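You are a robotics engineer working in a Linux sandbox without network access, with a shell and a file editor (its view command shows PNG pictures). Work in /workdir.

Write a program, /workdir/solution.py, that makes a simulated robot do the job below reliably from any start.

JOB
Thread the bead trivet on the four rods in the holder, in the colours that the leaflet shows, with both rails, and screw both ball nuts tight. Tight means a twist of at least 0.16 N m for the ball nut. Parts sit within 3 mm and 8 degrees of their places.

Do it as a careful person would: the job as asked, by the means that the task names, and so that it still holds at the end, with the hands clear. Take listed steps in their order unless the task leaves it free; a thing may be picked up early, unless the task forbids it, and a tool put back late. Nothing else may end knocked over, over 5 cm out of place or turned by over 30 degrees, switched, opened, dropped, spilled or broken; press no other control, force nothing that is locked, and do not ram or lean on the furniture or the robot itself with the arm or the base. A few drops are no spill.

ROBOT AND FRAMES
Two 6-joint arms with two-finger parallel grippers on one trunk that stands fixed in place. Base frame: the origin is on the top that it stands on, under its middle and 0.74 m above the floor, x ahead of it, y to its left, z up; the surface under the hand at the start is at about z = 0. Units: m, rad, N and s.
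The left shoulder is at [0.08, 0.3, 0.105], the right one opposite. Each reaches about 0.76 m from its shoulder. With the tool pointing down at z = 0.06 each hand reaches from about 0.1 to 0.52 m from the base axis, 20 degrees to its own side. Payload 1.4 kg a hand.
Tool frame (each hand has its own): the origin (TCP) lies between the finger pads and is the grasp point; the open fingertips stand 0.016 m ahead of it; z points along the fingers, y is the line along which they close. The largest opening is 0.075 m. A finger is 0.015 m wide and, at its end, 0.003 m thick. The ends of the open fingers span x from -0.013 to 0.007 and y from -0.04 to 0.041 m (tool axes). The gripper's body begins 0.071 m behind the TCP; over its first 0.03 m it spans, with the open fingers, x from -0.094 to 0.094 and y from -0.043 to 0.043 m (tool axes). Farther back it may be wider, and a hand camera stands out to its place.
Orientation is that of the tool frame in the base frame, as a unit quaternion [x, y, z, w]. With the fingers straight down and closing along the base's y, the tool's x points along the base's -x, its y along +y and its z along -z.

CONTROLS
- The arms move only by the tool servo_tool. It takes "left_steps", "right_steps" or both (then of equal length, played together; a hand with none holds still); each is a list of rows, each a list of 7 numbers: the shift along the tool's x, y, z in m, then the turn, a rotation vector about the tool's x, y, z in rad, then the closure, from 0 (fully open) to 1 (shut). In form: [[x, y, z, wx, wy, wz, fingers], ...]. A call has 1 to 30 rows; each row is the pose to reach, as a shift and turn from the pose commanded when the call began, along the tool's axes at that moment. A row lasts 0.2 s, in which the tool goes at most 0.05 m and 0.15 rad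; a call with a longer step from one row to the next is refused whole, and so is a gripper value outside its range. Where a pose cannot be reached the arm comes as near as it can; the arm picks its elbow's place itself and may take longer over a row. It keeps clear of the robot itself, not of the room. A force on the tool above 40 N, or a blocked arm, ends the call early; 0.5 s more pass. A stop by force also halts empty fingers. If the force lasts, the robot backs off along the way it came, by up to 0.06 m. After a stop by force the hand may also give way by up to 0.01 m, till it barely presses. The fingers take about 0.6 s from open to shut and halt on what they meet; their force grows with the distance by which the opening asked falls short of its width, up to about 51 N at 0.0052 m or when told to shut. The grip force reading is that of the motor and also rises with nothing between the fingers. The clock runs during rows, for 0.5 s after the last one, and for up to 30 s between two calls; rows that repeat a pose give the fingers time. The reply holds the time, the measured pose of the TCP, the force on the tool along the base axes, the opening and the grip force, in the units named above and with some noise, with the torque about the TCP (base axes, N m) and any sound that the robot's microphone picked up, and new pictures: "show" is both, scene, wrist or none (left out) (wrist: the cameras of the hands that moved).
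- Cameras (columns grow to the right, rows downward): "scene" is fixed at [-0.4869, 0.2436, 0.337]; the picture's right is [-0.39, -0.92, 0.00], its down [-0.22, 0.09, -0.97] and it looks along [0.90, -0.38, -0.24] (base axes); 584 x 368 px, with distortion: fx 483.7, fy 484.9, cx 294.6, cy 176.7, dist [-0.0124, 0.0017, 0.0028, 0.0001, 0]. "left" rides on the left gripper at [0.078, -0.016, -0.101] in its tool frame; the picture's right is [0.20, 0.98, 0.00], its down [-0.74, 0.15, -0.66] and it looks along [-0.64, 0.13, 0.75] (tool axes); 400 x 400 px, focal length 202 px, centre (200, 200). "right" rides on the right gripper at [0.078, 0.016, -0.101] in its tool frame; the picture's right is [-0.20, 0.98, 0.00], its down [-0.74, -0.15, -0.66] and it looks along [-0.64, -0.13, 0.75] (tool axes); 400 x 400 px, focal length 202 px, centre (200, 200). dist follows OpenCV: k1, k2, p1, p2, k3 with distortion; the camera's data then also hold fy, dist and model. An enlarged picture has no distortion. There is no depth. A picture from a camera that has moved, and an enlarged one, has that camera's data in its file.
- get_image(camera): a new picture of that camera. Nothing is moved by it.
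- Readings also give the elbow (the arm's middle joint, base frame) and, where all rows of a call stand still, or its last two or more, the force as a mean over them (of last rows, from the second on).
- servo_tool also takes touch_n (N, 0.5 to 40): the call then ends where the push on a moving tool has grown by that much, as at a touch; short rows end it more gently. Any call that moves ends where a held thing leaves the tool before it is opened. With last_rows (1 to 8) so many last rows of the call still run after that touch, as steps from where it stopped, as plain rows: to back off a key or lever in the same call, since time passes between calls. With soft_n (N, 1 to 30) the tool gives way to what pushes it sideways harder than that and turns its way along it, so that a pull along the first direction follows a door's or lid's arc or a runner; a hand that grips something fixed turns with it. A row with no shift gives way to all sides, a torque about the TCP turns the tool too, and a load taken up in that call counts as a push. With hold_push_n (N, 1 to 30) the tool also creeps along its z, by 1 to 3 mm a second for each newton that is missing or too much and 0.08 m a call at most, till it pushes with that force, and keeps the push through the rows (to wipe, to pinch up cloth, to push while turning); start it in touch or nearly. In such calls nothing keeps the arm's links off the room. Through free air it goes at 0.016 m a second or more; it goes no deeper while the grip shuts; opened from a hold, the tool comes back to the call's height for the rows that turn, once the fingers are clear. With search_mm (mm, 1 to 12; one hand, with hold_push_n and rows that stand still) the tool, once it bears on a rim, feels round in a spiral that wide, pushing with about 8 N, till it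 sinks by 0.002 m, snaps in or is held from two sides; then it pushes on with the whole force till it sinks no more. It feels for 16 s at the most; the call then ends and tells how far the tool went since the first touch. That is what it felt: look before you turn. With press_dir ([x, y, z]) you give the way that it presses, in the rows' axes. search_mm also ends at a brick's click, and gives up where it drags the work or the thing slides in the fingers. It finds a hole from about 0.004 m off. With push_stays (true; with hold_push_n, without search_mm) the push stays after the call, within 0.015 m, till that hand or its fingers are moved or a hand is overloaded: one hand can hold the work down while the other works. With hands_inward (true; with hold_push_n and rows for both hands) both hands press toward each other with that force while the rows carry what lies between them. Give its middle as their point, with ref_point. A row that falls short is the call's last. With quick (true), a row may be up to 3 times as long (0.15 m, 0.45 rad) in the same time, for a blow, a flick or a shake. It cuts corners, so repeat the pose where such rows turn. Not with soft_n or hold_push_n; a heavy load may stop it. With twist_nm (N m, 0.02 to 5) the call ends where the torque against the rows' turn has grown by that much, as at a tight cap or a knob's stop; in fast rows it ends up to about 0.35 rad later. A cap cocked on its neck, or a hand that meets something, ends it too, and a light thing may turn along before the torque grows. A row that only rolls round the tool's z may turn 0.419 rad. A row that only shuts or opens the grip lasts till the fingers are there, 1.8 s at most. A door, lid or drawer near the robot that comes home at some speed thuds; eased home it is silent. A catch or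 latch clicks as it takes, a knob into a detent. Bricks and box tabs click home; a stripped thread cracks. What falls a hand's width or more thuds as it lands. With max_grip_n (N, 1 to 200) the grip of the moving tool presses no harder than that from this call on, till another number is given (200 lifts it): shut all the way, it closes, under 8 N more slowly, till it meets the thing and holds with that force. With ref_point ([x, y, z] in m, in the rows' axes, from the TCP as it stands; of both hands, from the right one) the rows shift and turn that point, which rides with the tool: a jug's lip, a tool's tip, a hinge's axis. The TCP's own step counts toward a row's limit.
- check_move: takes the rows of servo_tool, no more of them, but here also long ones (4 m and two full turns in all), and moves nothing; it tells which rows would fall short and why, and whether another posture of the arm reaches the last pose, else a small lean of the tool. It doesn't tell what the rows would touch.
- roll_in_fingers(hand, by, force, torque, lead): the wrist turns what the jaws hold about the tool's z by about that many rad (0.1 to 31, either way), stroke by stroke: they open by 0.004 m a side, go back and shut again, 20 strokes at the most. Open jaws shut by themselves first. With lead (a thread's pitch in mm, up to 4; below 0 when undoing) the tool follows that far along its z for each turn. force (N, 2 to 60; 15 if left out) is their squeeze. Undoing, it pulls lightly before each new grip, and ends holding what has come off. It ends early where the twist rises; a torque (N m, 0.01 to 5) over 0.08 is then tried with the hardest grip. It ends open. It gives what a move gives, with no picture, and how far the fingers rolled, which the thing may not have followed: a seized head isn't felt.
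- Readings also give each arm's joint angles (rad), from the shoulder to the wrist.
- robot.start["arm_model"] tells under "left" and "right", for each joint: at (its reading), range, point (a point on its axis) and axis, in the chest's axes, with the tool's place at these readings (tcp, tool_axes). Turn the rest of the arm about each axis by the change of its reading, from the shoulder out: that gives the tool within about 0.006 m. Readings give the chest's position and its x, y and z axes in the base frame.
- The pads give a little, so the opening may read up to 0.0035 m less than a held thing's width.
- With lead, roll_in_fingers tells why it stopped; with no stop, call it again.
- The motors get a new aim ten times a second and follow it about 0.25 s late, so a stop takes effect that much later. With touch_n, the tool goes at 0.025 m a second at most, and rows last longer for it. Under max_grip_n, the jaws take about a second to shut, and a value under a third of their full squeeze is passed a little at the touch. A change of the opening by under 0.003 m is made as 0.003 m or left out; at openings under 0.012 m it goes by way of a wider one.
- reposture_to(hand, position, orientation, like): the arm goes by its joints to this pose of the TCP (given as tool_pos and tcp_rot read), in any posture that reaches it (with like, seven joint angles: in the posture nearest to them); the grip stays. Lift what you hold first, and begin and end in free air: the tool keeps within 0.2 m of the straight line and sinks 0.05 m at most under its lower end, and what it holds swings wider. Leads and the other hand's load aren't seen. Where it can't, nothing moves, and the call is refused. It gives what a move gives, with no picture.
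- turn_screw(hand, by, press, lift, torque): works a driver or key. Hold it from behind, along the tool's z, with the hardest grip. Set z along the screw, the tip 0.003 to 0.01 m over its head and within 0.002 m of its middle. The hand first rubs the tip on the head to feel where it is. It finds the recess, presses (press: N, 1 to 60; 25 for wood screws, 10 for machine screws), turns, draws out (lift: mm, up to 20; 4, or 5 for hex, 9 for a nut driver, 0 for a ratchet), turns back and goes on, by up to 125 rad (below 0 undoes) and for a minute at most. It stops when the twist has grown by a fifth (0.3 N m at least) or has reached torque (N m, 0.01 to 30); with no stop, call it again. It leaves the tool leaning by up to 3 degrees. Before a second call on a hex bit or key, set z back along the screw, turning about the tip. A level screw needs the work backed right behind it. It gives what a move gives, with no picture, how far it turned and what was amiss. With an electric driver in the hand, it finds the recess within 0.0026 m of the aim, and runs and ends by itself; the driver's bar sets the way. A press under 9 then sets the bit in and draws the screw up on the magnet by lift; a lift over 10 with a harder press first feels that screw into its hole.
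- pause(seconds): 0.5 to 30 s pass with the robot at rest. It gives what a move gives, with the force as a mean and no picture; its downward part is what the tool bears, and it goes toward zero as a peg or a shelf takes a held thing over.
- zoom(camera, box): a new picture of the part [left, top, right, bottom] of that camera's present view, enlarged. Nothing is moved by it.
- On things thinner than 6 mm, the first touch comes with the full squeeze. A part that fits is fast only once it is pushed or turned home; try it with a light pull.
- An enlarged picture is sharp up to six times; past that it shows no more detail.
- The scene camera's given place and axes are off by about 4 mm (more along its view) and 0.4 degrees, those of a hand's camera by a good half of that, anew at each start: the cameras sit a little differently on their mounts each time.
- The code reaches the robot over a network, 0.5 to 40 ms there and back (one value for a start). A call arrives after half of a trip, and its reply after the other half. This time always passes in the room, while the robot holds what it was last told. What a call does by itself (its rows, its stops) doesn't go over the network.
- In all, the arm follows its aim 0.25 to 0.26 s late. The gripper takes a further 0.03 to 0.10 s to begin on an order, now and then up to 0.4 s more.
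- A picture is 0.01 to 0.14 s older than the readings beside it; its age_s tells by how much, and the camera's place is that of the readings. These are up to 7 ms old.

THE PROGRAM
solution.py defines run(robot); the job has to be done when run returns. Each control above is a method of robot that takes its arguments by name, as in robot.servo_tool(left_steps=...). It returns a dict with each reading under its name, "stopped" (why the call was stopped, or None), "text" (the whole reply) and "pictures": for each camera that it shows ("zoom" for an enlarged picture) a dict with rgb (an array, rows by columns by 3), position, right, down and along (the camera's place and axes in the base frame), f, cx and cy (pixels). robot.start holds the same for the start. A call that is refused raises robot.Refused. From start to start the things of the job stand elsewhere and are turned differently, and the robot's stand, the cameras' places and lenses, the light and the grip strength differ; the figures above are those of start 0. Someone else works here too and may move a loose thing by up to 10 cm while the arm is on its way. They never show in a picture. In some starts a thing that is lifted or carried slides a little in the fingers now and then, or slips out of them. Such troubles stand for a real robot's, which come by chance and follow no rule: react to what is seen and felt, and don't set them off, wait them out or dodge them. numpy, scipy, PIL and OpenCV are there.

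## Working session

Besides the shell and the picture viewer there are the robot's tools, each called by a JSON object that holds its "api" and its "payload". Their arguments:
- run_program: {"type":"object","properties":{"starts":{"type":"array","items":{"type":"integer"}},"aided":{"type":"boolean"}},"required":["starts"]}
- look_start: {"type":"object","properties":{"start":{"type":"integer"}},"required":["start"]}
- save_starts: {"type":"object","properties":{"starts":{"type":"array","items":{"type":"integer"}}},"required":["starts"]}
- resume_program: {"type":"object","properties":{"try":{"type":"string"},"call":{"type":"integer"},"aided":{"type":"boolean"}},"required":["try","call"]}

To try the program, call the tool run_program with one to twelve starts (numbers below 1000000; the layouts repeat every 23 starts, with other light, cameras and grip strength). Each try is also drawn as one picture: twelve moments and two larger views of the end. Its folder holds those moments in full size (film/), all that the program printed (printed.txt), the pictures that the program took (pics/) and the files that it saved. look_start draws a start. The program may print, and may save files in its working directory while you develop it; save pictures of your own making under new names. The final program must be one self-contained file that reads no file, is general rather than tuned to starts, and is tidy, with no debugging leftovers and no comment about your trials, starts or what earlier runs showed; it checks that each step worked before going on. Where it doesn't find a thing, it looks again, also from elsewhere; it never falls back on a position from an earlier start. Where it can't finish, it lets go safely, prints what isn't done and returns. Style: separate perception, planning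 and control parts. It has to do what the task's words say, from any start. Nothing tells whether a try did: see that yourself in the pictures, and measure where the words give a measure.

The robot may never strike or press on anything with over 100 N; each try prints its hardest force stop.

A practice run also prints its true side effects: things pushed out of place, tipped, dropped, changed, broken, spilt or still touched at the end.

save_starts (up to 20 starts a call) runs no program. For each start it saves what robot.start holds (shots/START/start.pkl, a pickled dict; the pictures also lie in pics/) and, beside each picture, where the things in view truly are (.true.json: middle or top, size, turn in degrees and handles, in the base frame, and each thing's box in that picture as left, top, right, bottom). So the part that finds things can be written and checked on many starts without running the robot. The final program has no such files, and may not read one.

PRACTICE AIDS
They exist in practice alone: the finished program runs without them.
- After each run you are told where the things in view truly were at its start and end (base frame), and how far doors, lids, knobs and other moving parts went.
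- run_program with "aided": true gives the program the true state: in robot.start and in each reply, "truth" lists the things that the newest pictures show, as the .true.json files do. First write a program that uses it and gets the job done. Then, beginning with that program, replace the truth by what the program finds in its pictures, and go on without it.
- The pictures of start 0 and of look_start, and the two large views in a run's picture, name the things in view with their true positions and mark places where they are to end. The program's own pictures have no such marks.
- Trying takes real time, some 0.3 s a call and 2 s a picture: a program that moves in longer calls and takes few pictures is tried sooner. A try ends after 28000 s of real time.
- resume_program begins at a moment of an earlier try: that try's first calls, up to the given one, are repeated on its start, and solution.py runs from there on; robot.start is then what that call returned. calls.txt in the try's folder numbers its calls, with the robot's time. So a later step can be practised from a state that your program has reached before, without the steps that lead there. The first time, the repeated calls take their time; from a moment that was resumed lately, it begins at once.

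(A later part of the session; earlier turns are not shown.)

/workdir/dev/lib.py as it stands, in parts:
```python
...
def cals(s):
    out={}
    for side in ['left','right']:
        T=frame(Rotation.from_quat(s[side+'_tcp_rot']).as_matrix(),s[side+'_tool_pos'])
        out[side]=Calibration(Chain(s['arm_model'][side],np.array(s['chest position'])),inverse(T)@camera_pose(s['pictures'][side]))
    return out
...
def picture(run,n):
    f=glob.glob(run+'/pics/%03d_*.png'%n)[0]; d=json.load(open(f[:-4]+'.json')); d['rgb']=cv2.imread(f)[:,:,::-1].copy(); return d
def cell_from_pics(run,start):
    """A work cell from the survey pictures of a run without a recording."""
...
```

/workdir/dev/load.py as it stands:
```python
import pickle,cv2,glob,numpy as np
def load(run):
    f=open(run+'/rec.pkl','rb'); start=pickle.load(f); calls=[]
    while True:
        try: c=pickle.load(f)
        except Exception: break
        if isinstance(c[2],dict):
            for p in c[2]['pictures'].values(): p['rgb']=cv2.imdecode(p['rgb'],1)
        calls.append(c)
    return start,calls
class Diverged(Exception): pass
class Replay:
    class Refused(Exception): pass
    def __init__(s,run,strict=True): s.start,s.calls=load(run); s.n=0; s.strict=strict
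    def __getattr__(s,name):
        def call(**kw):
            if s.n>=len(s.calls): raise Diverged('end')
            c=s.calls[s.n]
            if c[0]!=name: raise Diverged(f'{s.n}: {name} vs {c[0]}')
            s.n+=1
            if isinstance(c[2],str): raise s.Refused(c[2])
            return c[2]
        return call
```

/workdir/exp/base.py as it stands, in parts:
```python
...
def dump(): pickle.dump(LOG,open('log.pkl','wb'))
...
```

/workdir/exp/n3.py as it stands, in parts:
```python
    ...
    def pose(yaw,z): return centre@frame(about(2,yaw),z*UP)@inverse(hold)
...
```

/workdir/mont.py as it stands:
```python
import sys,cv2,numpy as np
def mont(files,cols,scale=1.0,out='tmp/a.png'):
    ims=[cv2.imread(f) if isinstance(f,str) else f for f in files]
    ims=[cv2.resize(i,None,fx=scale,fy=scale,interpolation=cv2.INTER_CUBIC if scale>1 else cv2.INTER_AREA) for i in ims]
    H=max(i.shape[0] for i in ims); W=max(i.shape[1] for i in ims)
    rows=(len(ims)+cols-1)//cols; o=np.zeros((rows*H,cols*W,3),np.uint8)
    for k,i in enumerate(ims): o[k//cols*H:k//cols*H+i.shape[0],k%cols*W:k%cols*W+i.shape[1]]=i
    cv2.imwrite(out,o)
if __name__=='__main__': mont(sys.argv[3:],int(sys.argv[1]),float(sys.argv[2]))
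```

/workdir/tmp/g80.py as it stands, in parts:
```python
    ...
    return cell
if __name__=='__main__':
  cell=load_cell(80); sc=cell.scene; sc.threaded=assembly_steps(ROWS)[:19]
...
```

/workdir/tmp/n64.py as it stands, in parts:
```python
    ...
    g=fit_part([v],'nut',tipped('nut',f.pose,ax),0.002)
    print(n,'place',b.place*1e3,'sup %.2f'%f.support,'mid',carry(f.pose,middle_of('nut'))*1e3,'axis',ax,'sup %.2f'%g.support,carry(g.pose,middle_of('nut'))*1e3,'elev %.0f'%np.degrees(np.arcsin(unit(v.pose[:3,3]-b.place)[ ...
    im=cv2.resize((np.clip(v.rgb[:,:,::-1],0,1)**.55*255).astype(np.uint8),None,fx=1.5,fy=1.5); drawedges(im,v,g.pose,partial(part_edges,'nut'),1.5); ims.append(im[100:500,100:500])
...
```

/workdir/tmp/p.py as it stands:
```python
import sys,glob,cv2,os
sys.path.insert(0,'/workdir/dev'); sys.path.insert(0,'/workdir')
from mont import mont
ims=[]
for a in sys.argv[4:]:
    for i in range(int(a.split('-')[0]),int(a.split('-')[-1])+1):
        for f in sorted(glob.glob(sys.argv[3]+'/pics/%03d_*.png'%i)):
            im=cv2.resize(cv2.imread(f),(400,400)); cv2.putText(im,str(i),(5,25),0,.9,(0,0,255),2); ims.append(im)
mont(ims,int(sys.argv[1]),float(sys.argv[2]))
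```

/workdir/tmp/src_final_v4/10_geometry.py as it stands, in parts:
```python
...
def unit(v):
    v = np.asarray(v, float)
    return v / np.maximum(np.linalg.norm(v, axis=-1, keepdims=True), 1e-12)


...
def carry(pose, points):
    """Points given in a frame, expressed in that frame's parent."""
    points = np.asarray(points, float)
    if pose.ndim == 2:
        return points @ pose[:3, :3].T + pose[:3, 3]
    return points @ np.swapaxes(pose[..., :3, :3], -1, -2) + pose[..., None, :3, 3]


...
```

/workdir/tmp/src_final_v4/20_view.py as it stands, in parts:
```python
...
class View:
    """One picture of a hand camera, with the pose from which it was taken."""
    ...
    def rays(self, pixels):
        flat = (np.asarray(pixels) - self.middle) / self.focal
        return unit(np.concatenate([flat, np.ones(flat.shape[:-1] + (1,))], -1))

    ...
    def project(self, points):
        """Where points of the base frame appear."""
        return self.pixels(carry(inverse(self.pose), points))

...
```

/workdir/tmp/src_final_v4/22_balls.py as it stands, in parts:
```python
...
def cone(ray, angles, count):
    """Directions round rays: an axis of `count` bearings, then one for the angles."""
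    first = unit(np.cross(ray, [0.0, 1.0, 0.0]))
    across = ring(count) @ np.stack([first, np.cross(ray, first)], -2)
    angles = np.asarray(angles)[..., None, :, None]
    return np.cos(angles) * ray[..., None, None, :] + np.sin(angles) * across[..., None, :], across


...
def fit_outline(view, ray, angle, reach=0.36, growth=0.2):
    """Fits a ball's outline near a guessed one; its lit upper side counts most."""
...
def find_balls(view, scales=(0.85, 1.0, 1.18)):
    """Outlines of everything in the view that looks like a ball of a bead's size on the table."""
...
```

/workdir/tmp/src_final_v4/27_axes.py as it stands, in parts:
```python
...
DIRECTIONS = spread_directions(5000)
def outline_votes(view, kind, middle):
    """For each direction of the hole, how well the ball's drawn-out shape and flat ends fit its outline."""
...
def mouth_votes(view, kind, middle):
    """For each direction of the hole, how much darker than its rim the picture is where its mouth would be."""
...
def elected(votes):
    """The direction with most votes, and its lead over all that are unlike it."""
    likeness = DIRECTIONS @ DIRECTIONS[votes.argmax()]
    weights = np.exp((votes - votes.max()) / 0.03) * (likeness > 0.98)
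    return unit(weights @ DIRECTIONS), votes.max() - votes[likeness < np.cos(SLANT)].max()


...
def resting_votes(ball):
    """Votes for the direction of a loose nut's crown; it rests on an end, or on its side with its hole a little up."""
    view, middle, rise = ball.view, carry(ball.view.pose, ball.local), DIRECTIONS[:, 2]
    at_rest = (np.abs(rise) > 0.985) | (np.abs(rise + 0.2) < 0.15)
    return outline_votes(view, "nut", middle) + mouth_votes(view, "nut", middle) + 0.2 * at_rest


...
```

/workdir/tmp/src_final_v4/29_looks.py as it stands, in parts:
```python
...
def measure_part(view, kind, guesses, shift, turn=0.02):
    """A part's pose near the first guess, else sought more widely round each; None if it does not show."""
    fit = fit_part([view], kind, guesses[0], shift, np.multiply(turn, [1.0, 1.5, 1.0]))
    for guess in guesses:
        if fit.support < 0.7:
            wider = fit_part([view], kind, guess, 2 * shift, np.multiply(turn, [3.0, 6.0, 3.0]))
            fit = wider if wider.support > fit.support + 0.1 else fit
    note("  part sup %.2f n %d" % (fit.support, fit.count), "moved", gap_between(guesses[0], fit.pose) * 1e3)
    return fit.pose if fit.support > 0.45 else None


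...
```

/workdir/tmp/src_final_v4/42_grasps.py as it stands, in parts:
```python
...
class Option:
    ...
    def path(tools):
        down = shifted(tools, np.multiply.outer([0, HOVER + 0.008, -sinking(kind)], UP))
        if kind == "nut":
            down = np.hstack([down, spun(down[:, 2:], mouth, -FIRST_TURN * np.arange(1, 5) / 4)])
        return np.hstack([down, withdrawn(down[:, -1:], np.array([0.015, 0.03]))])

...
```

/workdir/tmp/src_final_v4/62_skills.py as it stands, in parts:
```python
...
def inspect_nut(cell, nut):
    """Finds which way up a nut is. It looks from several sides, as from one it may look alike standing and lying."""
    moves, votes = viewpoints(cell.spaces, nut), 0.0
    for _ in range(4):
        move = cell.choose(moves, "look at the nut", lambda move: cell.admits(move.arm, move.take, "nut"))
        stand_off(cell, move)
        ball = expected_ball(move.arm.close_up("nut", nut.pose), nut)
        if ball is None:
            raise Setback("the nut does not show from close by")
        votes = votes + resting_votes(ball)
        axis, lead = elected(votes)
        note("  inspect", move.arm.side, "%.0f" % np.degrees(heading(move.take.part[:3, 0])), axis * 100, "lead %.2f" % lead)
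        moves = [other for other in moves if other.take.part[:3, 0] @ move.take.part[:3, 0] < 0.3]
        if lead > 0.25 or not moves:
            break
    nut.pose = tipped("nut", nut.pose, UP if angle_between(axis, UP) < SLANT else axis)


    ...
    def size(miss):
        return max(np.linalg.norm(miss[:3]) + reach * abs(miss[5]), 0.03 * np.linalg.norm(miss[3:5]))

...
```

```bash
cd /workdir && cat > tmp/events.py <<'E'
import glob,json,sys
run=sys.argv[1]
fs=sorted(glob.glob(run+'/pics/*.json'),key=lambda f:int(f.split('/')[-1].split('_')[0]))
calls=[l.split() for l in open(run+'/calls.txt')]
pc=[c for c in calls if c[3] in('get_image','zoom')]
m={int(c[0]):f for c,f in zip(pc,fs[3:])}
seq=[c[3] for c in calls]
# zoom zoom servo zoom zoom servo servo servo zoom = nut start
pat=['zoom','zoom','servo_tool','zoom','zoom','servo_tool','servo_tool','servo_tool','zoom']
for i in range(len(seq)-9):
    if seq[i:i+9]==pat: print(calls[i][0],calls[i][1],[m[i+1+k].split('/')[-1][:-10] for k in (0,1,3,4,8)])
E
for s in 72 67 74 75; do echo $s; python3 tmp/events.py runs/042_start$s; done; cat src/50_arm.py
```

```text
72
791 796.1 ['844', '845', '847', '848', '852']
1367 1528.4 ['1432', '1433', '1435', '1436', '1440']
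2235 2924.0 ['2312', '2313', '2315', '2316', '2320']
67
1128 1115.9 ['1187', '1188', '1190', '1191', '1195']
1295 1443.3 ['1359', '1360', '1362', '1363', '1367']
74
813 805.0 ['866', '867', '869', '870', '874']
955 1085.2 ['1013', '1014', '1016', '1017', '1021']
75
862 844.7 ['915', '916', '918', '919', '923']
1002 1122.0 ['1060', '1061', '1063', '1064', '1068']


# ======================================================================================
# Control
# ======================================================================================

class Setback(Exception):
    """A step did not work out."""


class Missing(Setback):
    """A part is not where it was thought to be."""


class NoChoice(Setback):
    """None of the planned ways will do."""


class Twisted(Setback):
    """A turn of the hand has met the torque that was to end it."""


@dataclass(eq=False)
class Load(Part):
    """A held part, in the tool's frame, and how often this hold may yet be tried on the rods."""
    chances: int = 0


SHOULDER = np.eye(6)[1]
MOST_ROWS = 30


def closure_for(opening):
    return float(np.clip(1 - opening / FULL_OPENING, 0, 1))


def as_rows(steps):
    """Relative poses as shifts and rotation vectors, which run on smoothly past a half turn."""
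    turns = rotvec(steps[:, :3, :3])
    for k in range(1, len(turns)):
        if np.linalg.norm(turns[k] - turns[k - 1]) > np.pi:
            turns[k] -= 2 * np.pi * unit(turns[k])
    return np.c_[steps[:, :3, 3], turns]


class Arm:
    """Moves one arm by its joints, making up for their friction, and takes its pictures."""

    FRICTION = np.array([[0.005, 0.019, 0.012, 0.012, 0.010, 0.009], [0.005, 0.019, 0.019, 0.012, 0.010, 0.009]])

    def __init__(self, robot, side):
        self.robot, self.side = robot, side
        self.chain = Chain(robot.start["arm_model"][side], np.array(robot.start["chest position"]))
        self.read(robot.start)
        picture = robot.start["pictures"][side]
        self.calibration = Calibration(self.chain, inverse(self.chain.forward(self.joints)) @ camera_pose(picture))
        self.focal, self.centre = picture["f"], np.array([picture["cx"], picture["cy"]])
        self.size = np.array(picture["rgb"].shape[1::-1])
        self.friction, self.settling = self.FRICTION.copy(), self.FRICTION[0] * 1.2
        self.closure, self.command, self.load = 0.0, self.joints, None
        self.rest()

    @property
    def tool(self):
        return self.calibration.tool(self.joints)

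    @property
    def holds(self):
        """Whether the fingers are as far apart as their load is wide."""
        return self.load is not None and abs(self.opening - width_of(self.load.kind) + 0.001) < 0.004

    def call(self, control, **arguments):
        try:
            return getattr(self.robot, control)(**arguments)
        except self.robot.Refused as refusal:
            raise Setback(f"the {self.side} arm refused a call: {refusal}") from refusal

    def read(self, reply):
        value = {name[len(self.side) + 1:]: v for name, v in reply.items() if name.startswith(self.side + "_")}
        self.joints = self.chain.fuse(np.array(value["joint angles"])[Chain.JOINTS],
                                      frame(Rotation.from_quat(value["tcp_rot"]).as_matrix(), value["tool_pos"]))
        self.opening, self.squeeze = value["width"], value["grip_force"]
        self.force = np.array(value["force"])

    def within_limits(self, q, margin=0.01):
        return np.clip(q, self.chain.limits[:, 0] + margin, self.chain.limits[:, 1] - margin)

    def reposture(self, command):
        """Sends one joint command; returns whether it was taken, which it is not close to the robot's body."""
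        pose = self.chain.forward(command)
        with suppress(Setback):
            self.read(self.call("reposture_to", hand=self.side, position=pose[:3, 3].tolist(),
                                orientation=Rotation.from_matrix(pose[:3, :3]).as_quat().tolist(),
                                like=np.insert(command, 2, 0.0).tolist()))
            self.command = command
        return self.command is command

    def step_to(self, command):
        """Commands a posture close by, which the joints then take with the least tremor."""
        if not self.reposture(self.within_limits(command)):
            self.play([command] * 2)

    def rest(self):
        """Makes the present posture the commanded one, so that no joint creeps on."""
        self.command = self.joints
        self.reposture(self.within_limits(self.joints))

    def rows_between(self, start, goal):
        """Postures that lead from one to another in steps no longer than a row may be."""
        for count in itertools.count(1):
            postures = np.linspace(start, goal, count + 1)
            poses = self.chain.forward(postures)
            steps = as_rows(inverse(poses[:-1]) @ poses[1:]).reshape(count, 2, 3)
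            if not (np.linalg.norm(steps, axis=2) > [0.044, 0.135]).any():
                return postures[1:]

    def steps_to(self, postures, closure):
        """The argument by which a call is told to go through these postures."""
        steps = as_rows(inverse(self.chain.forward(self.command)) @ self.chain.forward(postures))
        return {self.side + "_steps": np.c_[steps, np.full(len(steps), closure)].tolist()}

    def barred(self, postures, opening):
        """Asks the robot, which keeps well clear of itself, to which of these postures it would not go in turn."""
        postures = self.within_limits(postures)
        starts = np.vstack([self.command, postures[:-1]])
        lengths = np.abs(postures - starts).max(1) + 1e-3
        counts = 1 + (lengths / lengths.sum() * (MOST_ROWS - len(postures))).astype(int)
        rows = np.vstack([np.linspace(a, b, count + 1)[1:] for a, b, count in zip(starts, postures, counts)])
        verdict = self.call("check_move", **self.steps_to(rows, closure_for(opening)))["text"]
        short = re.search(r"fall short: row ([\d, ]*\d)", verdict)
        return sorted({np.searchsorted(np.cumsum(counts), int(row)) for row in short[1].split(",")}) if short else []

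    def play(self, commands, **options):
        """Sends joint commands as rows of 0.2 s each."""
        commands = self.within_limits(commands)
        rows = np.vstack([self.rows_between(*pair) for pair in zip([self.command, *commands], commands)])
        for first in range(0, len(rows), MOST_ROWS):
            part = rows[first:first + MOST_ROWS]
            reply = self.call("servo_tool", **self.steps_to(part, self.closure), **options)
            self.command = part[-1]
            self.read(reply)
            halt = reply["stopped"] or ("out of reach" in reply["text"] and "it fell short of a pose")
            if halt:
                self.rest()
                raise (Twisted if "torque grew" in halt else Setback)(f"the {self.side} arm was stopped: {halt}")

    def lead(self, change, least):
        """How far a command has to run ahead of each joint to move it that way."""
        return np.where(change > least, self.friction[0], np.where(change < -least, -self.friction[1], 0.0))

    def learn(self, change, rate=0.5):
        """Takes the friction of joints that have just slid from how far they trail their command."""
        for way, sign in enumerate((1, -1)):
            trail = np.clip(sign * (self.command - self.joints), -0.003, 2.2 * self.FRICTION[way])
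            self.friction[way] += (sign * change > 0.012) * rate * (trail - self.friction[way])

    def follow(self, postures, pace=0.035):
        """Goes straight from posture to posture, at most `pace` metres a row, easing into each."""
        commands, last = [], self.joints
        for goal in postures:
            step, change = gap_between(self.chain.forward(last), self.chain.forward(goal)), goal - last
            length = max(np.linalg.norm(step[:3]), 0.3 * np.linalg.norm(step[3:]),
                         0.25 * np.abs(change * JOINT_WEIGHTS).max())
            count = int(length / pace) + 1
            shares = np.arange(1, count + 1) / count
            if length > 0.06:
                shares = np.r_[0.3 / count, shares[:-1], 1 - 0.3 / count, 1.0]
            commands += list(last + shares[:, None] * change + self.lead(change, 0.004))
            last = goal
        self.play(commands + commands[-1:] * 2)
        self.learn(change, 0.3)

    def glide(self, goal, pace=0.012, **options):
        """Moves the tool along a straight line."""
        start, gap = self.tool, gap_between(self.tool, goal)
        count = int(max(np.linalg.norm(gap[:3]), 0.15 * np.linalg.norm(gap[3:])) / pace) + 1
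        shares = np.arange(1, count + 1)[:, None] / count
        poses = frame(rot(shares * gap[3:]) @ start[:3, :3], start[:3, 3] + shares * gap[:3])
        self.sweep(poses, 0.003 / count, **options)

    def sweep(self, poses, least=0.004, **options):
        """Takes the tool through these poses, one a row; joints that move less than `least` get no lead."""
        postures = self.calibration.joints(poses)
        postures = postures[self.chain.slack(postures) > -0.05]
        if not len(postures):
            raise Setback(f"the {self.side} arm cannot reach that far")
        commands = postures + self.lead(np.diff(np.vstack([self.joints, postures]), axis=0), least)
        self.play(list(commands) + [commands[-1]] * 2, **options)

    def come_to(self, goal, rate=0.6):
        """Comes down to a posture from the same side of every joint, so that play and friction repeat."""
        back = goal - [0.012, 0.016, 0.016, 0.02, 0.016, 0.016] - self.friction[1]
        if np.abs(goal - self.joints).max() > 0.06:
            self.play([back] * 2)
        else:
            self.step_to(back)
        self.step_to(goal + self.settling)
        self.play([self.command, self.command, goal])
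        self.settling = np.clip(self.settling + rate * (goal - self.joints), -0.02, 0.05)

    def posture_for(self, tools):
        """The posture for a pose of the tool, or for the first of several that is in reach."""
        postures = self.calibration.joints(np.reshape(tools, (-1, 4, 4)))
        postures = postures[self.chain.slack(postures) > 0.02]
        if not len(postures):
            raise Setback(f"the {self.side} arm cannot reach that pose")
        return postures[0]

    def swung(self, q, point, height):
        """The posture in which the shoulder alone has brought a point of the tool to a height."""
        for _ in range(2):
            rise = height - carry(self.calibration.tool(q), point)[2]
            q = q + SHOULDER * rise / self.chain.jacobian(q, point)[2, 1]
        return q

    def miss(self, goal, point):
        """By how much a point of the tool would miss its place in the goal if the shoulder swung it there."""
        there = self.swung(self.joints, point, carry(goal, point)[2])
        return gap_between(self.calibration.tool(there), goal, point)

    def aim(self, goal, point, gap, accept, tries=6):
        """Hovers so that a swing of the shoulder would bring the tool to the goal."""
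        hover = self.swung(self.posture_for(goal), point, carry(goal, point)[2] + gap)
        for attempt in range(tries):
            self.come_to(hover, max(0.7 / (1 + attempt), 0.3))
            if accept(self.miss(goal, point)):
                break

    def dip(self, point, height, pace=0.003):
        """Lowers or lifts a point of the tool with the shoulder alone: the other joints stay stuck."""
        start = self.joints
        change = self.swung(start, point, height) - start
        count = int(abs(height - carry(self.tool, point)[2]) / pace) + 1
        commands = start + np.arange(1, count + 1)[:, None] / count * change + self.lead(change, 0.001)
        self.play(list(commands) + [commands[-1]] * 2)

    def sink(self, point, height, tolerance):
        """Dips until the point is down, or something bears it."""
        if carry(self.tool, point)[2] > height + tolerance:
            self.dip(point, height)
        for _ in range(2):
            if carry(self.tool, point)[2] < height + tolerance or self.force[2] > 3.0:
                break
            more = self.swung(self.joints, point, height) - self.joints
            self.play(self.command + np.array([0.3, 0.6, 0.9, 0.9, 0.9])[:, None] * more)

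    def open_to(self, opening, at_once=True):
        self.closure = closure_for(opening)
        for _ in range(3 * at_once):
            self.play([self.joints] * 2)
            if self.opening > opening - 0.003:
                break

    def shut(self, force):
        self.closure = 1.0
        for _ in range(4):
            self.play([self.joints] * 4, max_grip_n=force)
            if self.squeeze > 0.7 * force or self.opening < 0.005:
                break

    def look(self):
        return View(self.call("get_image", camera=self.side)["pictures"][self.side], self.calibration, self.opening)

    def zoom(self, middle, half):
        """An enlarged picture round a pixel of the plain one."""
        half = int(np.clip(half, self.size.min() / 12, self.size.min() / 2))
        middle = np.clip(middle, half, self.size - half).round().astype(int)
        reply = self.call("zoom", camera=self.side, box=np.r_[middle - half, middle + half].tolist())
        return View(reply["pictures"]["zoom"], self.calibration, self.opening)

    def zoom_on(self, points, margin):
        """An enlarged picture that shows these points of the base frame, with a margin round them."""
        local = carry(inverse(self.calibration.camera(self.joints)), np.reshape(points, (-1, 3)))
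        depth = np.maximum(local[:, 2:], 0.02)
        pixels, margins = local[:, :2] / depth * self.focal + self.centre, margin / depth * self.focal
        low, high = np.clip([(pixels - margins).min(0), (pixels + margins).max(0)], 0, self.size)
        return self.zoom((low + high) / 2, (high - low).max() / 2)

    def close_up(self, kind, pose):
        points = carry(pose, box_corners(RAIL) if kind == "rail" else [middle_of(kind)])
        return self.zoom_on(points, 0.008 if kind == "rail" else 0.027)
```

```bash
cd /workdir && python3 - <<'E'
import glob,json,sys
run='runs/042_start72'
fs=sorted(glob.glob(run+'/pics/*.json'),key=lambda f:int(f.split('/')[-1].split('_')[0]))
calls=[l.split() for l in open(run+'/calls.txt')]
pc=[c for c in calls if c[3] in('get_image','zoom')]
m={int(c[0]):f.split('/')[-1][:-5] for c,f in zip(pc,fs[3:])}
s=''
for c in calls[1360:2240]:
    n=int(c[0])
    s+= ('['+m[n].replace('_zoom','z').replace('_left','L').replace('_right','R')+']') if n in m else {'servo_tool':'s','reposture_to':'r','check_move':''}[c[3]]
print(s)
E
```

```text
srsrrs[1432z][1433z]s[1435z][1436z]sss[1440z]s[1443z][1444z]s[1446z]ss[1449z]ssssssssssss[1462z]ssssssssssss[1476z]ssssssssssss[1489z]ssssssssssss[1503z]ssssssssssss[1516z]ssrss[1522z]ssrss[1528z]ssrssss[1537z][1538z]s[1542R]ss[1547L]s[1550L]s[1553L]s[1556L][1557z][1558z]s[1561L][1562z][1563z]s[1566L][1567z][1568z]ss[1573R]s[1576R]s[1579R]s[1582R][1583z][1584z]s[1587R][1588z][1589z]s[1592R][1593z][1594z]s[1598R][1599z]s[1603R][1604z]srsrrsrrs[1614z]sss[1619z]s[1623z]sssss[1631R]ss[1636L]s[1639L]s[1642L]s[1645L][1646z][1647z]s[1650L][1651z][1652z]s[1655L][1656z][1657z]ss[1662R]s[1665R]s[1668R]s[1671R][1672z][1673z]s[1676R][1677z][1678z]s[1681R][1682z][1683z]s[1687R][1688z]ss[1695L][1696z]srs[1700z]ssss[1705z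]s[1709z]sssss[1717L][1718z]s[1722L][1723z]srsrrs[1730z]ssss[1735z]s[1739z]sssss[1747L]s[1750L]s[1754L]s[1757L]s[1760L][1761z][1762z]s[1765L][1766z][1767z]s[1770L][1771z][1772z]ss[1777R]s[1780R]s[1783R]s[1786R][1787z][1788z]s[1791R][1792z][1793z]s[1796R][1797z][1798z]ss[1804L][1805z]ss[1811R][1812z]ss[1818L][1819z]ss[1826R][1827z]srs[1831z]rrs[1835z]ssss[1840z]s[1844z]sssss[1852R][1853z]s[1857R][1858z]ss[1864L][1865z]s[1869L][1870z]sss[1877R][1878z]srs[1882z]sss[1886z]srrs[1892z][1893z]srsrrsrrsrrs[1906z][1907z]s[1909z]sss[1914z]ss[1919L]s[1922L]s[1925L]s[1928L][1929z][1930z]s[1933L][1934z][1935z]s[1938L][1939z][1940z]ss[1945R]s[1948R]s[1951R]s[1954R][1955z][1956z]s[1959R][1960z][1961z]s[1964R][1965z][1966z]s[1970R][1971z]s[1975R][1976z]srs[1980z]rrs[1984z]ssss[1989z]s[1993z]sssss[2001R][2002z]s[2006R][2007z]s[2012R][2013z]srsrrsrrs[2023z]ssss[2028z]s[2032z]sssss[2040R][2041z]s[2045R][2046z]srs[2050z]sss[2054z]s[2058z]sssss[2066R][2067z]s[2071R][2072z]s[2077R][2078z]srs[2082z]rrs[2086z]sss[2090z]s[2094z]sssss[2102R]ss[2107L]s[2110L]s[2113L]s[2116L][2117z][2118z]s[2121L][2122z][2123z]s[2126L][2127z][2128z]ss[2133R]s[2136R]s[2139R]s[2142R][2143z][2144z]s[2147R][2148z][2149z]s[2152R][2153z][2154z]s[2158R][2159z]s[2163R][2164z]srsrrs[2171z]sss[2175z]s[2180z]ssssss[2189R][2190z]s[2194R][2195z]srsrrs[2202z]ssss[2207z]s[2211z]ssssss[2221L][2222z]ss[2228R][2229z]s[2233R][2234z]ss[2240L][2241z]s[2245L][2246z]srs[2250z]ssss[2256z]s[2260z]ssssss[2270R][2271z]ss[2277L][2278z]ss[2284R][2285z]srs[2289z]sss[2293z]srrs[2299z][2300z]srsrrs[2307z][2308z]rrs[2312z][2313z]s[2315z][2316z]s
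```

```bash
cd /workdir && python3 tmp/p.py 6 0.66 runs/042_start72 1852-1914 1970-1971 1432-1440 2312-2320
```

```text
(no output)
```

View /workdir/tmp/a.png

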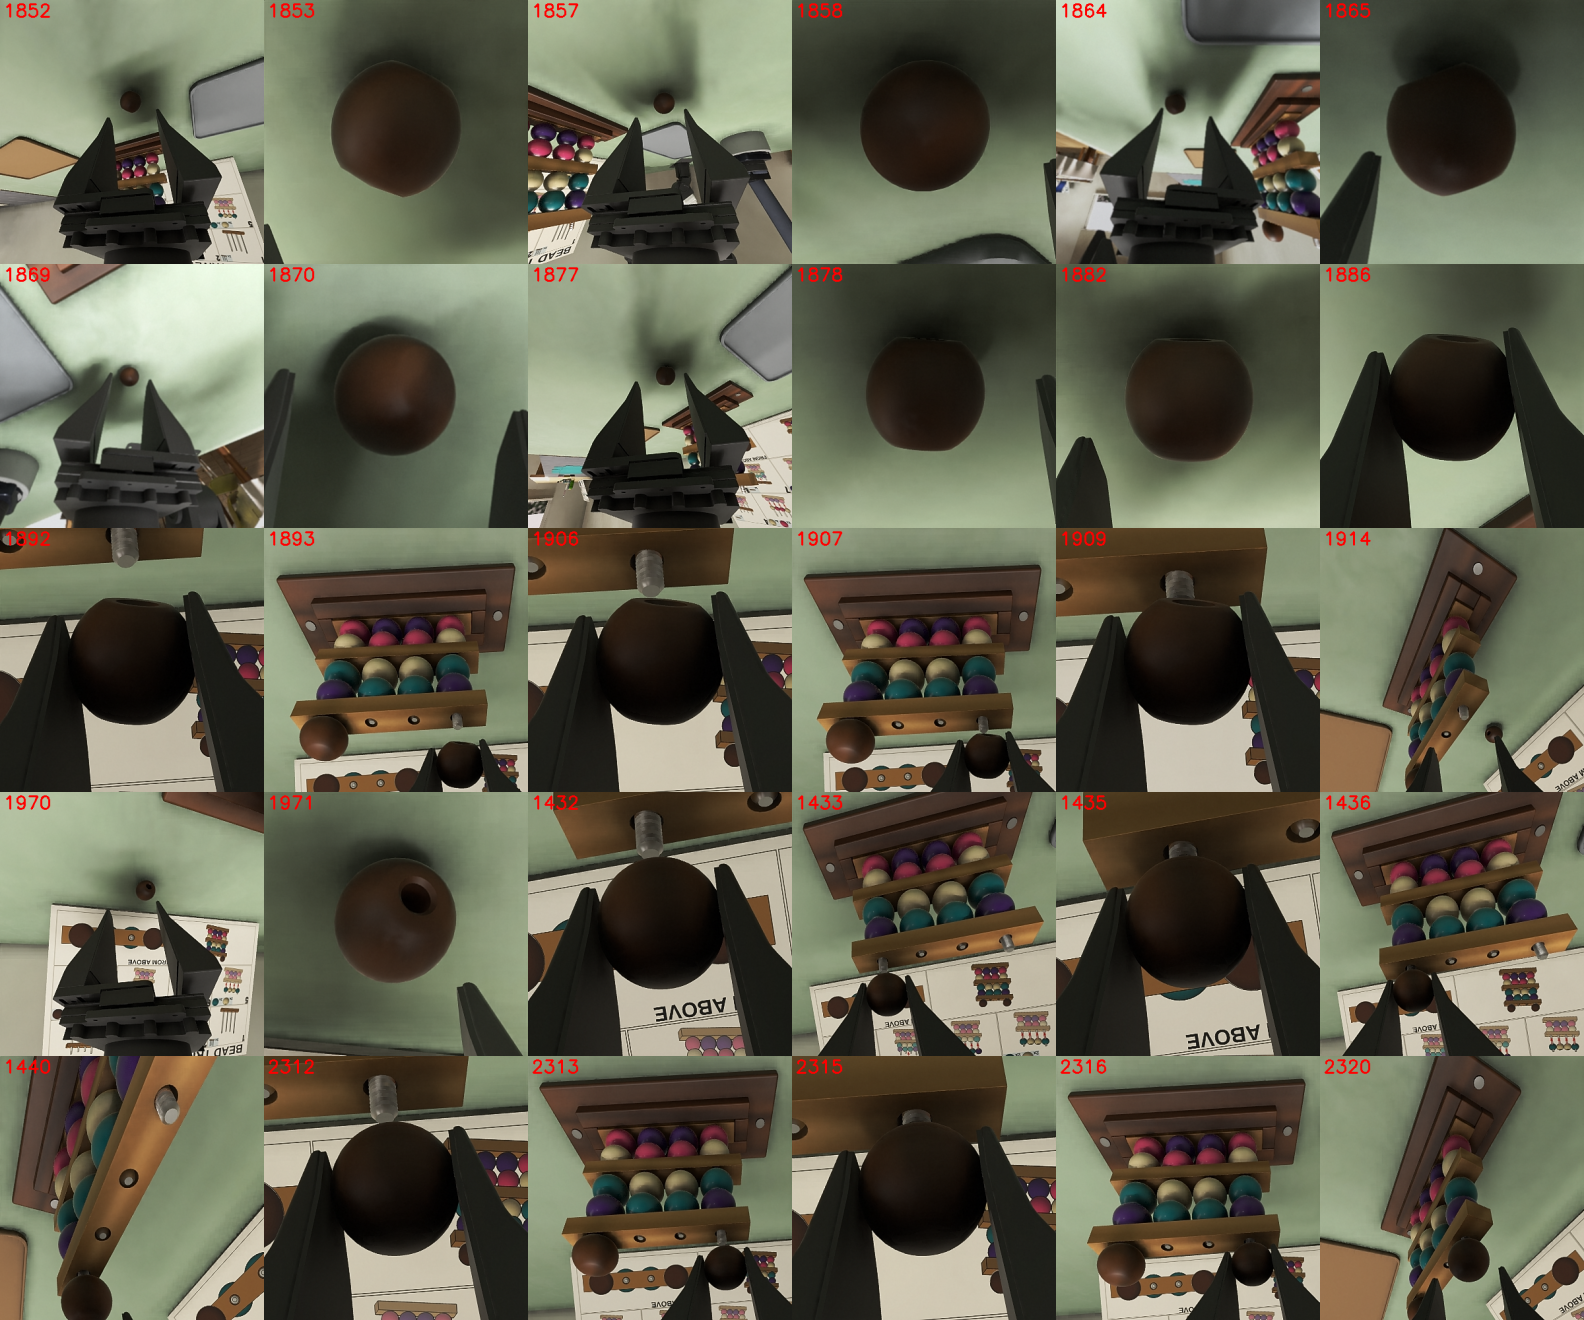

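```bash
cd /workdir && cat > tmp/ax72.py <<'E'
import sys; sys.path.insert(0,'dev')
from lib import *
np.set_printoptions(precision=2)
run='runs/042_start72'
if os.path.exists('tmp/cal72.pkl'):
    s=pickle.load(open('shots/72/start.pkl','rb')); C=cals(s); d=pickle.load(open('tmp/cal72.pkl','rb'))
    for k in C: C[k].values,C[k].mount=d[k]
else:
    cell=cell_from_pics(run,72); C={a.side:a.calibration for a in cell.arms}
    pickle.dump({k:(c.values,c.mount) for k,c in C.items()},open('tmp/cal72.pkl','wb'))
def view(n,side,w=0.048): return View(picture(run,n),C[side],w)
def ball_in(v):
    best=None
    for half in (0.2,0.24):
        ray=v.rays(v.size/2); ang=half*v.size[0]/v.focal*1.15
        for g in [ray,*cone(ray,[0.4*ang],6)[0][:,0]]:
            b=fit_outline(v,g,ang)
            if b and (best is None or b.support>best.support): best=b
    return replace(best,kind='nut')
if __name__=='__main__':
  tot=0;raw=0
  for n,side,w in [(815,'right',.048),(822,'right',.048),(826,'right',.025),(832,'right',.025),(844,'right',.025),(847,'right',.025),(1432,'right',.025),(1435,'right',.025),(2312,'right',.025),(2315,'right',.025),(1853,'right',.048),(1858,'right',.048),(1865,'left',.048),(1870,'left',.048),(1878,'right',.048),(1882,'right',.048),(1886,'right',.025),(1892,'right',.025),(1906,'right',.025)]:
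    v=view(n,side,w); b=ball_in(v); m=carry(v.pose,b.local)
    o,mo=outline_votes(v,'nut',m),mouth_votes(v,'nut',m); vo=o+mo
    ax,lead=elected(vo); up=vo[DIRECTIONS[:,2]>0.99].max()
    sight=unit(v.pose[:3,3]-m)
    print(n,'mid',m*1e3,'sup %.2f'%b.support,'elev %.0f'%np.degrees(np.arcsin(sight[2])),'axis',ax,'lead %.2f'%lead,'best %.2f up %.2f'%(vo.max(),up))
    if 1853<=n<=1870:
        tot=tot+resting_votes(b); raw=raw+vo; print('    sum',elected(tot),'raw',elected(raw))
E
python3 tmp/ax72.py
```

```text
misfit 0.0011607150184272576
815 mid [ 497.16 -122.99    9.92] sup 0.98 elev 48 axis [0.1  0.09 0.99] lead 0.00 best 0.84 up 0.84
822 mid [ 498.92 -122.31    9.95] sup 0.92 elev 42 axis [0.2  0.18 0.96] lead 0.01 best 0.88 up 0.80
826 mid [ 491.61 -131.09   44.88] sup 0.70 elev 39 axis [-0.62 -0.7  -0.35] lead 0.00 best 0.57 up 0.57
832 mid [ 401.02 -128.71  173.06] sup 0.60 elev 39 axis [-0.73 -0.58 -0.36] lead 0.00 best 0.57 up 0.50
844 mid [ 401.55 -130.76  167.45] sup 0.60 elev 39 axis [-0.26  0.29 -0.92] lead 0.01 best 0.55 up 0.49
847 mid [ 403.9  -128.2   158.41] sup 0.63 elev 40 axis [-0.67 -0.63 -0.39] lead 0.01 best 0.49 up 0.48
1432 mid [ 402.47 -127.81  166.51] sup 0.59 elev 32 axis [ 0.21  0.08 -0.97] lead 0.02 best 0.48 up 0.46
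1435 mid [ 410.59 -122.7   150.58] sup 0.60 elev 33 axis [0.4  0.27 0.88] lead 0.02 best 0.21 up 0.10
2312 mid [347.45 -71.83 166.85] sup 0.68 elev 32 axis [-0.6  -0.62 -0.5 ] lead 0.00 best 0.51 up 0.51
2315 mid [349.23 -70.16 155.29] sup 0.69 elev 34 axis [-0.64 -0.62 -0.46] lead 0.01 best 0.47 up 0.46
1853 mid [ 235.56 -155.28   16.13] sup 0.68 elev 47 axis [-0.81  0.25 -0.53] lead 0.02 best 0.68 up 0.45
    sum (array([-0.96,  0.17, -0.23]), np.float64(0.13919213736476144)) raw (array([-0.81,  0.25, -0.53]), np.float64(0.01597437041163441))
1858 mid [ 237.57 -157.52   17.38] sup 0.96 elev 37 axis [-0.3  -0.93  0.23] lead 0.00 best 0.87 up 0.47
    sum (array([-0.39, -0.92, -0.11]), np.float64(0.05186382853500193)) raw (array([ 0.65, -0.31,  0.7 ]), np.float64(0.23444272364655094))
1865 mid [ 225.78 -152.55   21.02] sup 0.82 elev 35 axis [-0.74  0.21 -0.64] lead 0.08 best 0.67 up 0.42
    sum (array([ 0.67, -0.27,  0.69]), np.float64(0.09375981034185954)) raw (array([ 0.67, -0.27,  0.69]), np.float64(0.16344756581308895))
1870 mid [ 229.01 -152.51   22.83] sup 0.98 elev 63 axis [ 0.53 -0.15  0.83] lead 0.00 best 0.86 up 0.74
    sum (array([ 0.63, -0.26,  0.73]), np.float64(0.02635657023215776)) raw (array([ 0.63, -0.26,  0.73]), np.float64(0.4563853267361333))
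1878 mid [ 235.65 -154.43   15.93] sup 0.84 elev 43 axis [-0.74  0.24 -0.63] lead 0.03 best 0.71 up 0.67
1882 mid [ 236.59 -154.4    15.99] sup 0.88 elev 41 axis [-0.75  0.24 -0.61] lead 0.02 best 0.75 up 0.66
1886 mid [ 223.52 -155.35   59.69] sup 0.63 elev 38 axis [ 0.57 -0.26  0.77] lead 0.07 best 0.39 up 0.25
1892 mid [345.16 -74.66 178.05] sup 0.67 elev 37 axis [0.54 0.28 0.79] lead 0.06 best 0.37 up 0.25
1906 mid [342.92 -75.25 170.55] sup 0.63 elev 37 axis [-0.67 -0.44 -0.6 ] lead 0.04 best 0.31 up 0.23
```

```bash
cd /workdir && python3 - <<'E'
import json,glob
S=set()
for f in glob.glob('shots/72/pics/*.true.json')+glob.glob('shots/3/pics/*.true.json'):
    for t in json.load(open(f))['things']:
        if 'bead' not in t['name'] or 'nut' in t['name']: S.add((f.split('/')[1],t['name'],tuple(t['centre']),t.get('yaw')))
for s in sorted(S): print(s)
E
cat > tmp/t1.py <<'E'
import sys; sys.path.insert(0,'tmp')
from ax72 import *
ims=[]
fs=sorted(glob.glob(run+'/pics/*.png'),key=lambda f:int(f.split('/')[-1].split('_')[0]))
for f in fs[3:]:
    n=int(f.split('/')[-1].split('_')[0])
    if n>815: break
    if 'zoom' in f: continue
    side='left' if 'left' in f else 'right'
    v=view(n,side,.05)
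    p=v.project(np.array([.49,-.12,.011]))
    if not (np.all(p>10) and np.all(p<390)): continue
    for b in find_balls(v):
        if b.kind=='nut' and abs(b.excess)<.15 and np.linalg.norm(b.place-[.49,-.12,.01])<.13: print(n,side,b.place*1e3,'d %.2f sup %.2f'%(b.distance,b.support))
E
python3 tmp/t1.py
```

```text
('3', 'trivet rail', (0.286, 0.197, 0.007), 24.0)
('72', 'trivet rail', (0.286, 0.197, 0.007), 24.0)
19 left [ 504.63 -134.29   11.2 ] d 0.61 sup 0.93
29 right [ 490.72 -131.53   11.2 ] d 0.42 sup 0.96
32 right [ 495.49 -128.97   11.2 ] d 0.46 sup 0.95
34 right [ 495.92 -129.27   11.2 ] d 0.44 sup 0.96
37 right [ 494.14 -130.45   11.2 ] d 0.51 sup 0.98
41 right [ 495.48 -131.42   11.2 ] d 0.48 sup 0.94
46 right [ 495.56 -131.39   11.2 ] d 0.49 sup 0.96
256 right [ 498.37 -128.12   11.2 ] d 0.26 sup 0.98
762 left [ 505.68 -139.22   11.2 ] d 0.30 sup 0.96
810 right [ 497.15 -122.5    11.2 ] d 0.18 sup 0.95
814 right [ 496.37 -123.78   11.2 ] d 0.17 sup 0.98
```

```bash
cd /workdir && sed -n 1,20p src/29_looks.py; sed -n 59,90p src/29_looks.py; cat src/28_edges.py | sed -n 1,94p
```

```text
# ---------------------------------------------------------------- parts and holder from close by

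CELL = 0.01


def outline(kind, pose, view):
    """Points round a part as the view shows it."""
    if kind == "rail":
        return carry(pose, box_corners(RAIL + 0.001, -0.0005))
    return carry(pose, ball_edges(kind, carry(inverse(pose), view.pose[:3, 3]), 24)[:, :3])


def fit_part(views, kind, pose, shift, turn=(0.0, 0.0, 0.0)):
    """The pose of a part that lies within about that shift and, for a rail, that turn of a guess."""
    spread = np.r_[np.multiply(turn, kind == "rail"), np.broadcast_to(shift, 3)]
    return fit_edges(views, partial(part_edges, kind), pose, spread)


def colour_share(view, scene):
    """What share of the last threaded bead's place shows its colour; None if the place is out of sight."""
    *others, bead = scene.stack()
    eye = carry(inverse(scene.holder), view.pose[:3, 3])
    normals = DIRECTIONS[::10]
    normals = normals[(normals @ unit(eye - bead.middle) > 0.5) & (np.abs(normals[:, 2]) < 0.8)]
    points = bead.middle + BEAD_RADIUS * normals
    pixels = view.project(carry(scene.holder, points[~hidden(others, points, eye)]))
    pixels = pixels[view.shows(pixels)]
    if len(pixels) < 15:
        return None
    return np.mean([name_colour(rgb, dimness=2.0) == bead.kind for rgb in view.sample(view.rgb, pixels)])


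def shows_threaded(view, scene):
    """Whether the view shows the last threaded part on its rods; None if it does not tell."""
    last = scene.stack()[-1]
    if last.kind in COLOURS:
        share = colour_share(view, scene)
        note("  share", share)
        return None if share is None else share > 0.55
    rise = 0.006 if last.kind == "nut" else 0.0
    fit = fit_part([view], last.kind, scene.holder @ shifted(last.pose, rise * UP), 0.003, (0.01, 0.02, 0.01))
    note("  seen %.2f %d" % (fit.support, fit.count), gap_between(scene.holder @ last.pose, fit.pose) * 1e3)
    return None if fit.count < 25 else fit.support > 0.3


def bare_table(views):
    """The cells of the table round which the views show nothing but table."""
    axes = np.arange(0.0, 0.7, CELL), np.arange(-0.7, 0.7, CELL)
    cells = np.stack(np.meshgrid(*axes, [0.0], indexing="ij"), -1)[:, :, 0]
    green, total = np.zeros((2,) + cells.shape[:2])


# ---------------------------------------------------------------- exact poses from edges
# An edge point is a row of seven numbers: its place, the edge's direction and how far it is trusted.

def line(start, end, count, trust=1.0):
    start, end = np.array(start, float), np.array(end, float)
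    shares = (np.arange(count)[:, None] + 0.5) / count
    return np.c_[start + shares * (end - start), np.tile(unit(end - start), (count, 1)), np.full(count, trust)]


def loop(points, trust=1.0):
    return np.c_[points, unit(np.roll(points, -1, 0) - np.roll(points, 1, 0)), np.full(len(points), trust)]


def circle(middle, radius, count):
    return loop(middle + radius * np.c_[ring(count), np.zeros(count)])


def rim(size, height, spacing, eye=None, near=False):
    """The level edges of a box at one height: all four, or only those near or far from the eye."""
    edges = [np.zeros((0, 7))]
    for axis, sign in ((0, -1), (0, 1), (1, -1), (1, 1)):
        middle, run = np.array([0.0, 0.0, height]), np.eye(3)[1 - axis] * (size[1 - axis] / 2 - 0.002)
        middle[axis] = sign * size[axis] / 2
        if eye is None or (sign * eye[axis] > size[axis] / 2) == near:
            edges.append(line(middle - run, middle + run, max(5, int(size[1 - axis] / spacing))))
    return np.vstack(edges)


def ball_edges(kind, eye, count=72):
    """The outline of a bead or nut: a ball, a little drawn out along its hole and flat at the ends."""
    middle, radius = middle_of(kind), width_of(kind) / 2
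    stretch = np.array([1.0, 1.0, stretch_of(kind)])
    sight = (eye - middle) / stretch
    share = radius / np.linalg.norm(sight)
    first = unit(np.cross(sight, [1e-3, 0.0, 1.0]))
    spokes = ring(count) @ np.array([first, np.cross(unit(sight), first)])
    points = radius * (share * unit(sight) + np.sqrt(max(1 - share ** 2, 0.0)) * spokes)
    height = np.clip(points[:, 2], -middle[2] / stretch[2], (height_of(kind) - middle[2]) / stretch[2])
    across = unit(points[:, :2]) * np.sqrt(np.maximum(radius ** 2 - height ** 2, 0.0))[:, None]
    return loop(middle + np.c_[across, height] * stretch)


def rail_edges(eye):
    holes = [circle([x, 0, RAIL[2]], RAIL_HOLE, 12) for x in ROD_TIPS[:, 0]]
    return np.vstack([rim(RAIL, RAIL[2], 0.004), rim(RAIL, 0.0, 0.008, eye, near=True)] + holes)


def part_edges(kind, eye):
    return rail_edges(eye) if kind == "rail" else ball_edges(kind, eye)


def holder_edges(stack, eye):
    """The edges of the holder, its rods and the parts on them that show from the eye's place."""
    edges = [rim(PLATE, PLATE[2], 0.006, eye), rim(PLATE, PLATE_FOOT, 0.006, eye, near=True),
             rim(RAIL, SOCKET[2], 0.006)]
    edges += [circle(SCREW * [sign, 1, 1], SCREW_RADIUS, 12) for sign in (-1, 1)]
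    for tip in ROD_TIPS:
        away = unit((tip - eye) * [1, 1, 0])
        for side in np.outer([-1, 1], np.cross(UP, away)) * ROD_RADIUS:
            edges.append(line(tip + side - 0.003 * UP, tip + side - 0.033 * UP, 10))
            edges.append(line(tip + side - 0.033 * UP, tip * [1, 1, 0] + side + 0.03 * UP, 12, 0.7))
        top = circle(tip, TIP_RADIUS, 24)
        edges.append(top[(top[:, :3] - tip) @ away > 0.7 * TIP_RADIUS])
    for part in stack:
        own = eye - part.place
        loose = rim(RAIL, RAIL[2], 0.006) if part.kind == "rail" else ball_edges(part.kind, own, 16)
        edges.append(np.c_[loose[:, :3] + part.place, loose[:, 3:6], np.full(len(loose), 0.15)])
    edges = np.vstack(edges)
    return edges[~hidden(stack, edges[:, :3], eye)]


def hidden(stack, points, eye):
    """Which points of the holder's frame lie behind or inside its rods, its socket or the stack."""
    sight, slack = eye - points, 0.0003
    covered = behind_box(points, sight, box_corners(SOCKET - 2 * slack))
    for tip in ROD_TIPS:
        share = np.clip(((tip - points) * sight)[:, :2].sum(1) / (sight[:, :2] ** 2).sum(1), 0, 1)
        nearest = points + share[:, None] * sight - tip
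        covered |= (np.hypot(*nearest[:, :2].T) < ROD_RADIUS - slack) & (nearest[:, 2] < -slack)
    for part in stack:
        if part.kind == "rail":
            covered |= behind_box(points, sight, box_corners(RAIL - 2 * slack, slack) + part.place)
        else:
            covered |= behind_ball(points, sight, part.middle, width_of(part.kind) / 2 - slack)
    return covered


def behind_ball(points, sight, middle, radius):
    share = np.clip(((middle - points) * sight).sum(1) / (sight ** 2).sum(1), 0, 1)
    return np.linalg.norm(points + share[:, None] * sight - middle, axis=1) < radius
```

{"api": "save_starts", "payload": {"starts": [67,74,75,89,46,54,55,60,63,64,80]}}

```text
shots/67: start.pkl, pics/000_scene.true.json, pics/000_right.true.json, pics/000_left.true.json
shots/74: start.pkl, pics/000_scene.true.json, pics/000_right.true.json, pics/000_left.true.json
shots/75: start.pkl, pics/000_scene.true.json, pics/000_right.true.json, pics/000_left.true.json
shots/89: start.pkl, pics/000_scene.true.json, pics/000_right.true.json, pics/000_left.true.json
shots/46: start.pkl, pics/000_scene.true.json, pics/000_right.true.json, pics/000_left.true.json
shots/54: start.pkl, pics/000_scene.true.json, pics/000_right.true.json, pics/000_left.true.json
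shots/55: start.pkl, pics/000_scene.true.json, pics/000_right.true.json, pics/000_left.true.json
shots/60: start.pkl, pics/000_scene.true.json, pics/000_right.true.json, pics/000_left.true.json
shots/63: start.pkl, pics/000_scene.true.json, pics/000_right.true.json, pics/000_left.true.json
shots/64: start.pkl, pics/000_scene.true.json, pics/000_right.true.json, pics/000_left.true.json
shots/80: start.pkl, pics/000_scene.true.json, pics/000_right.true.json, pics/000_left.true.json
```

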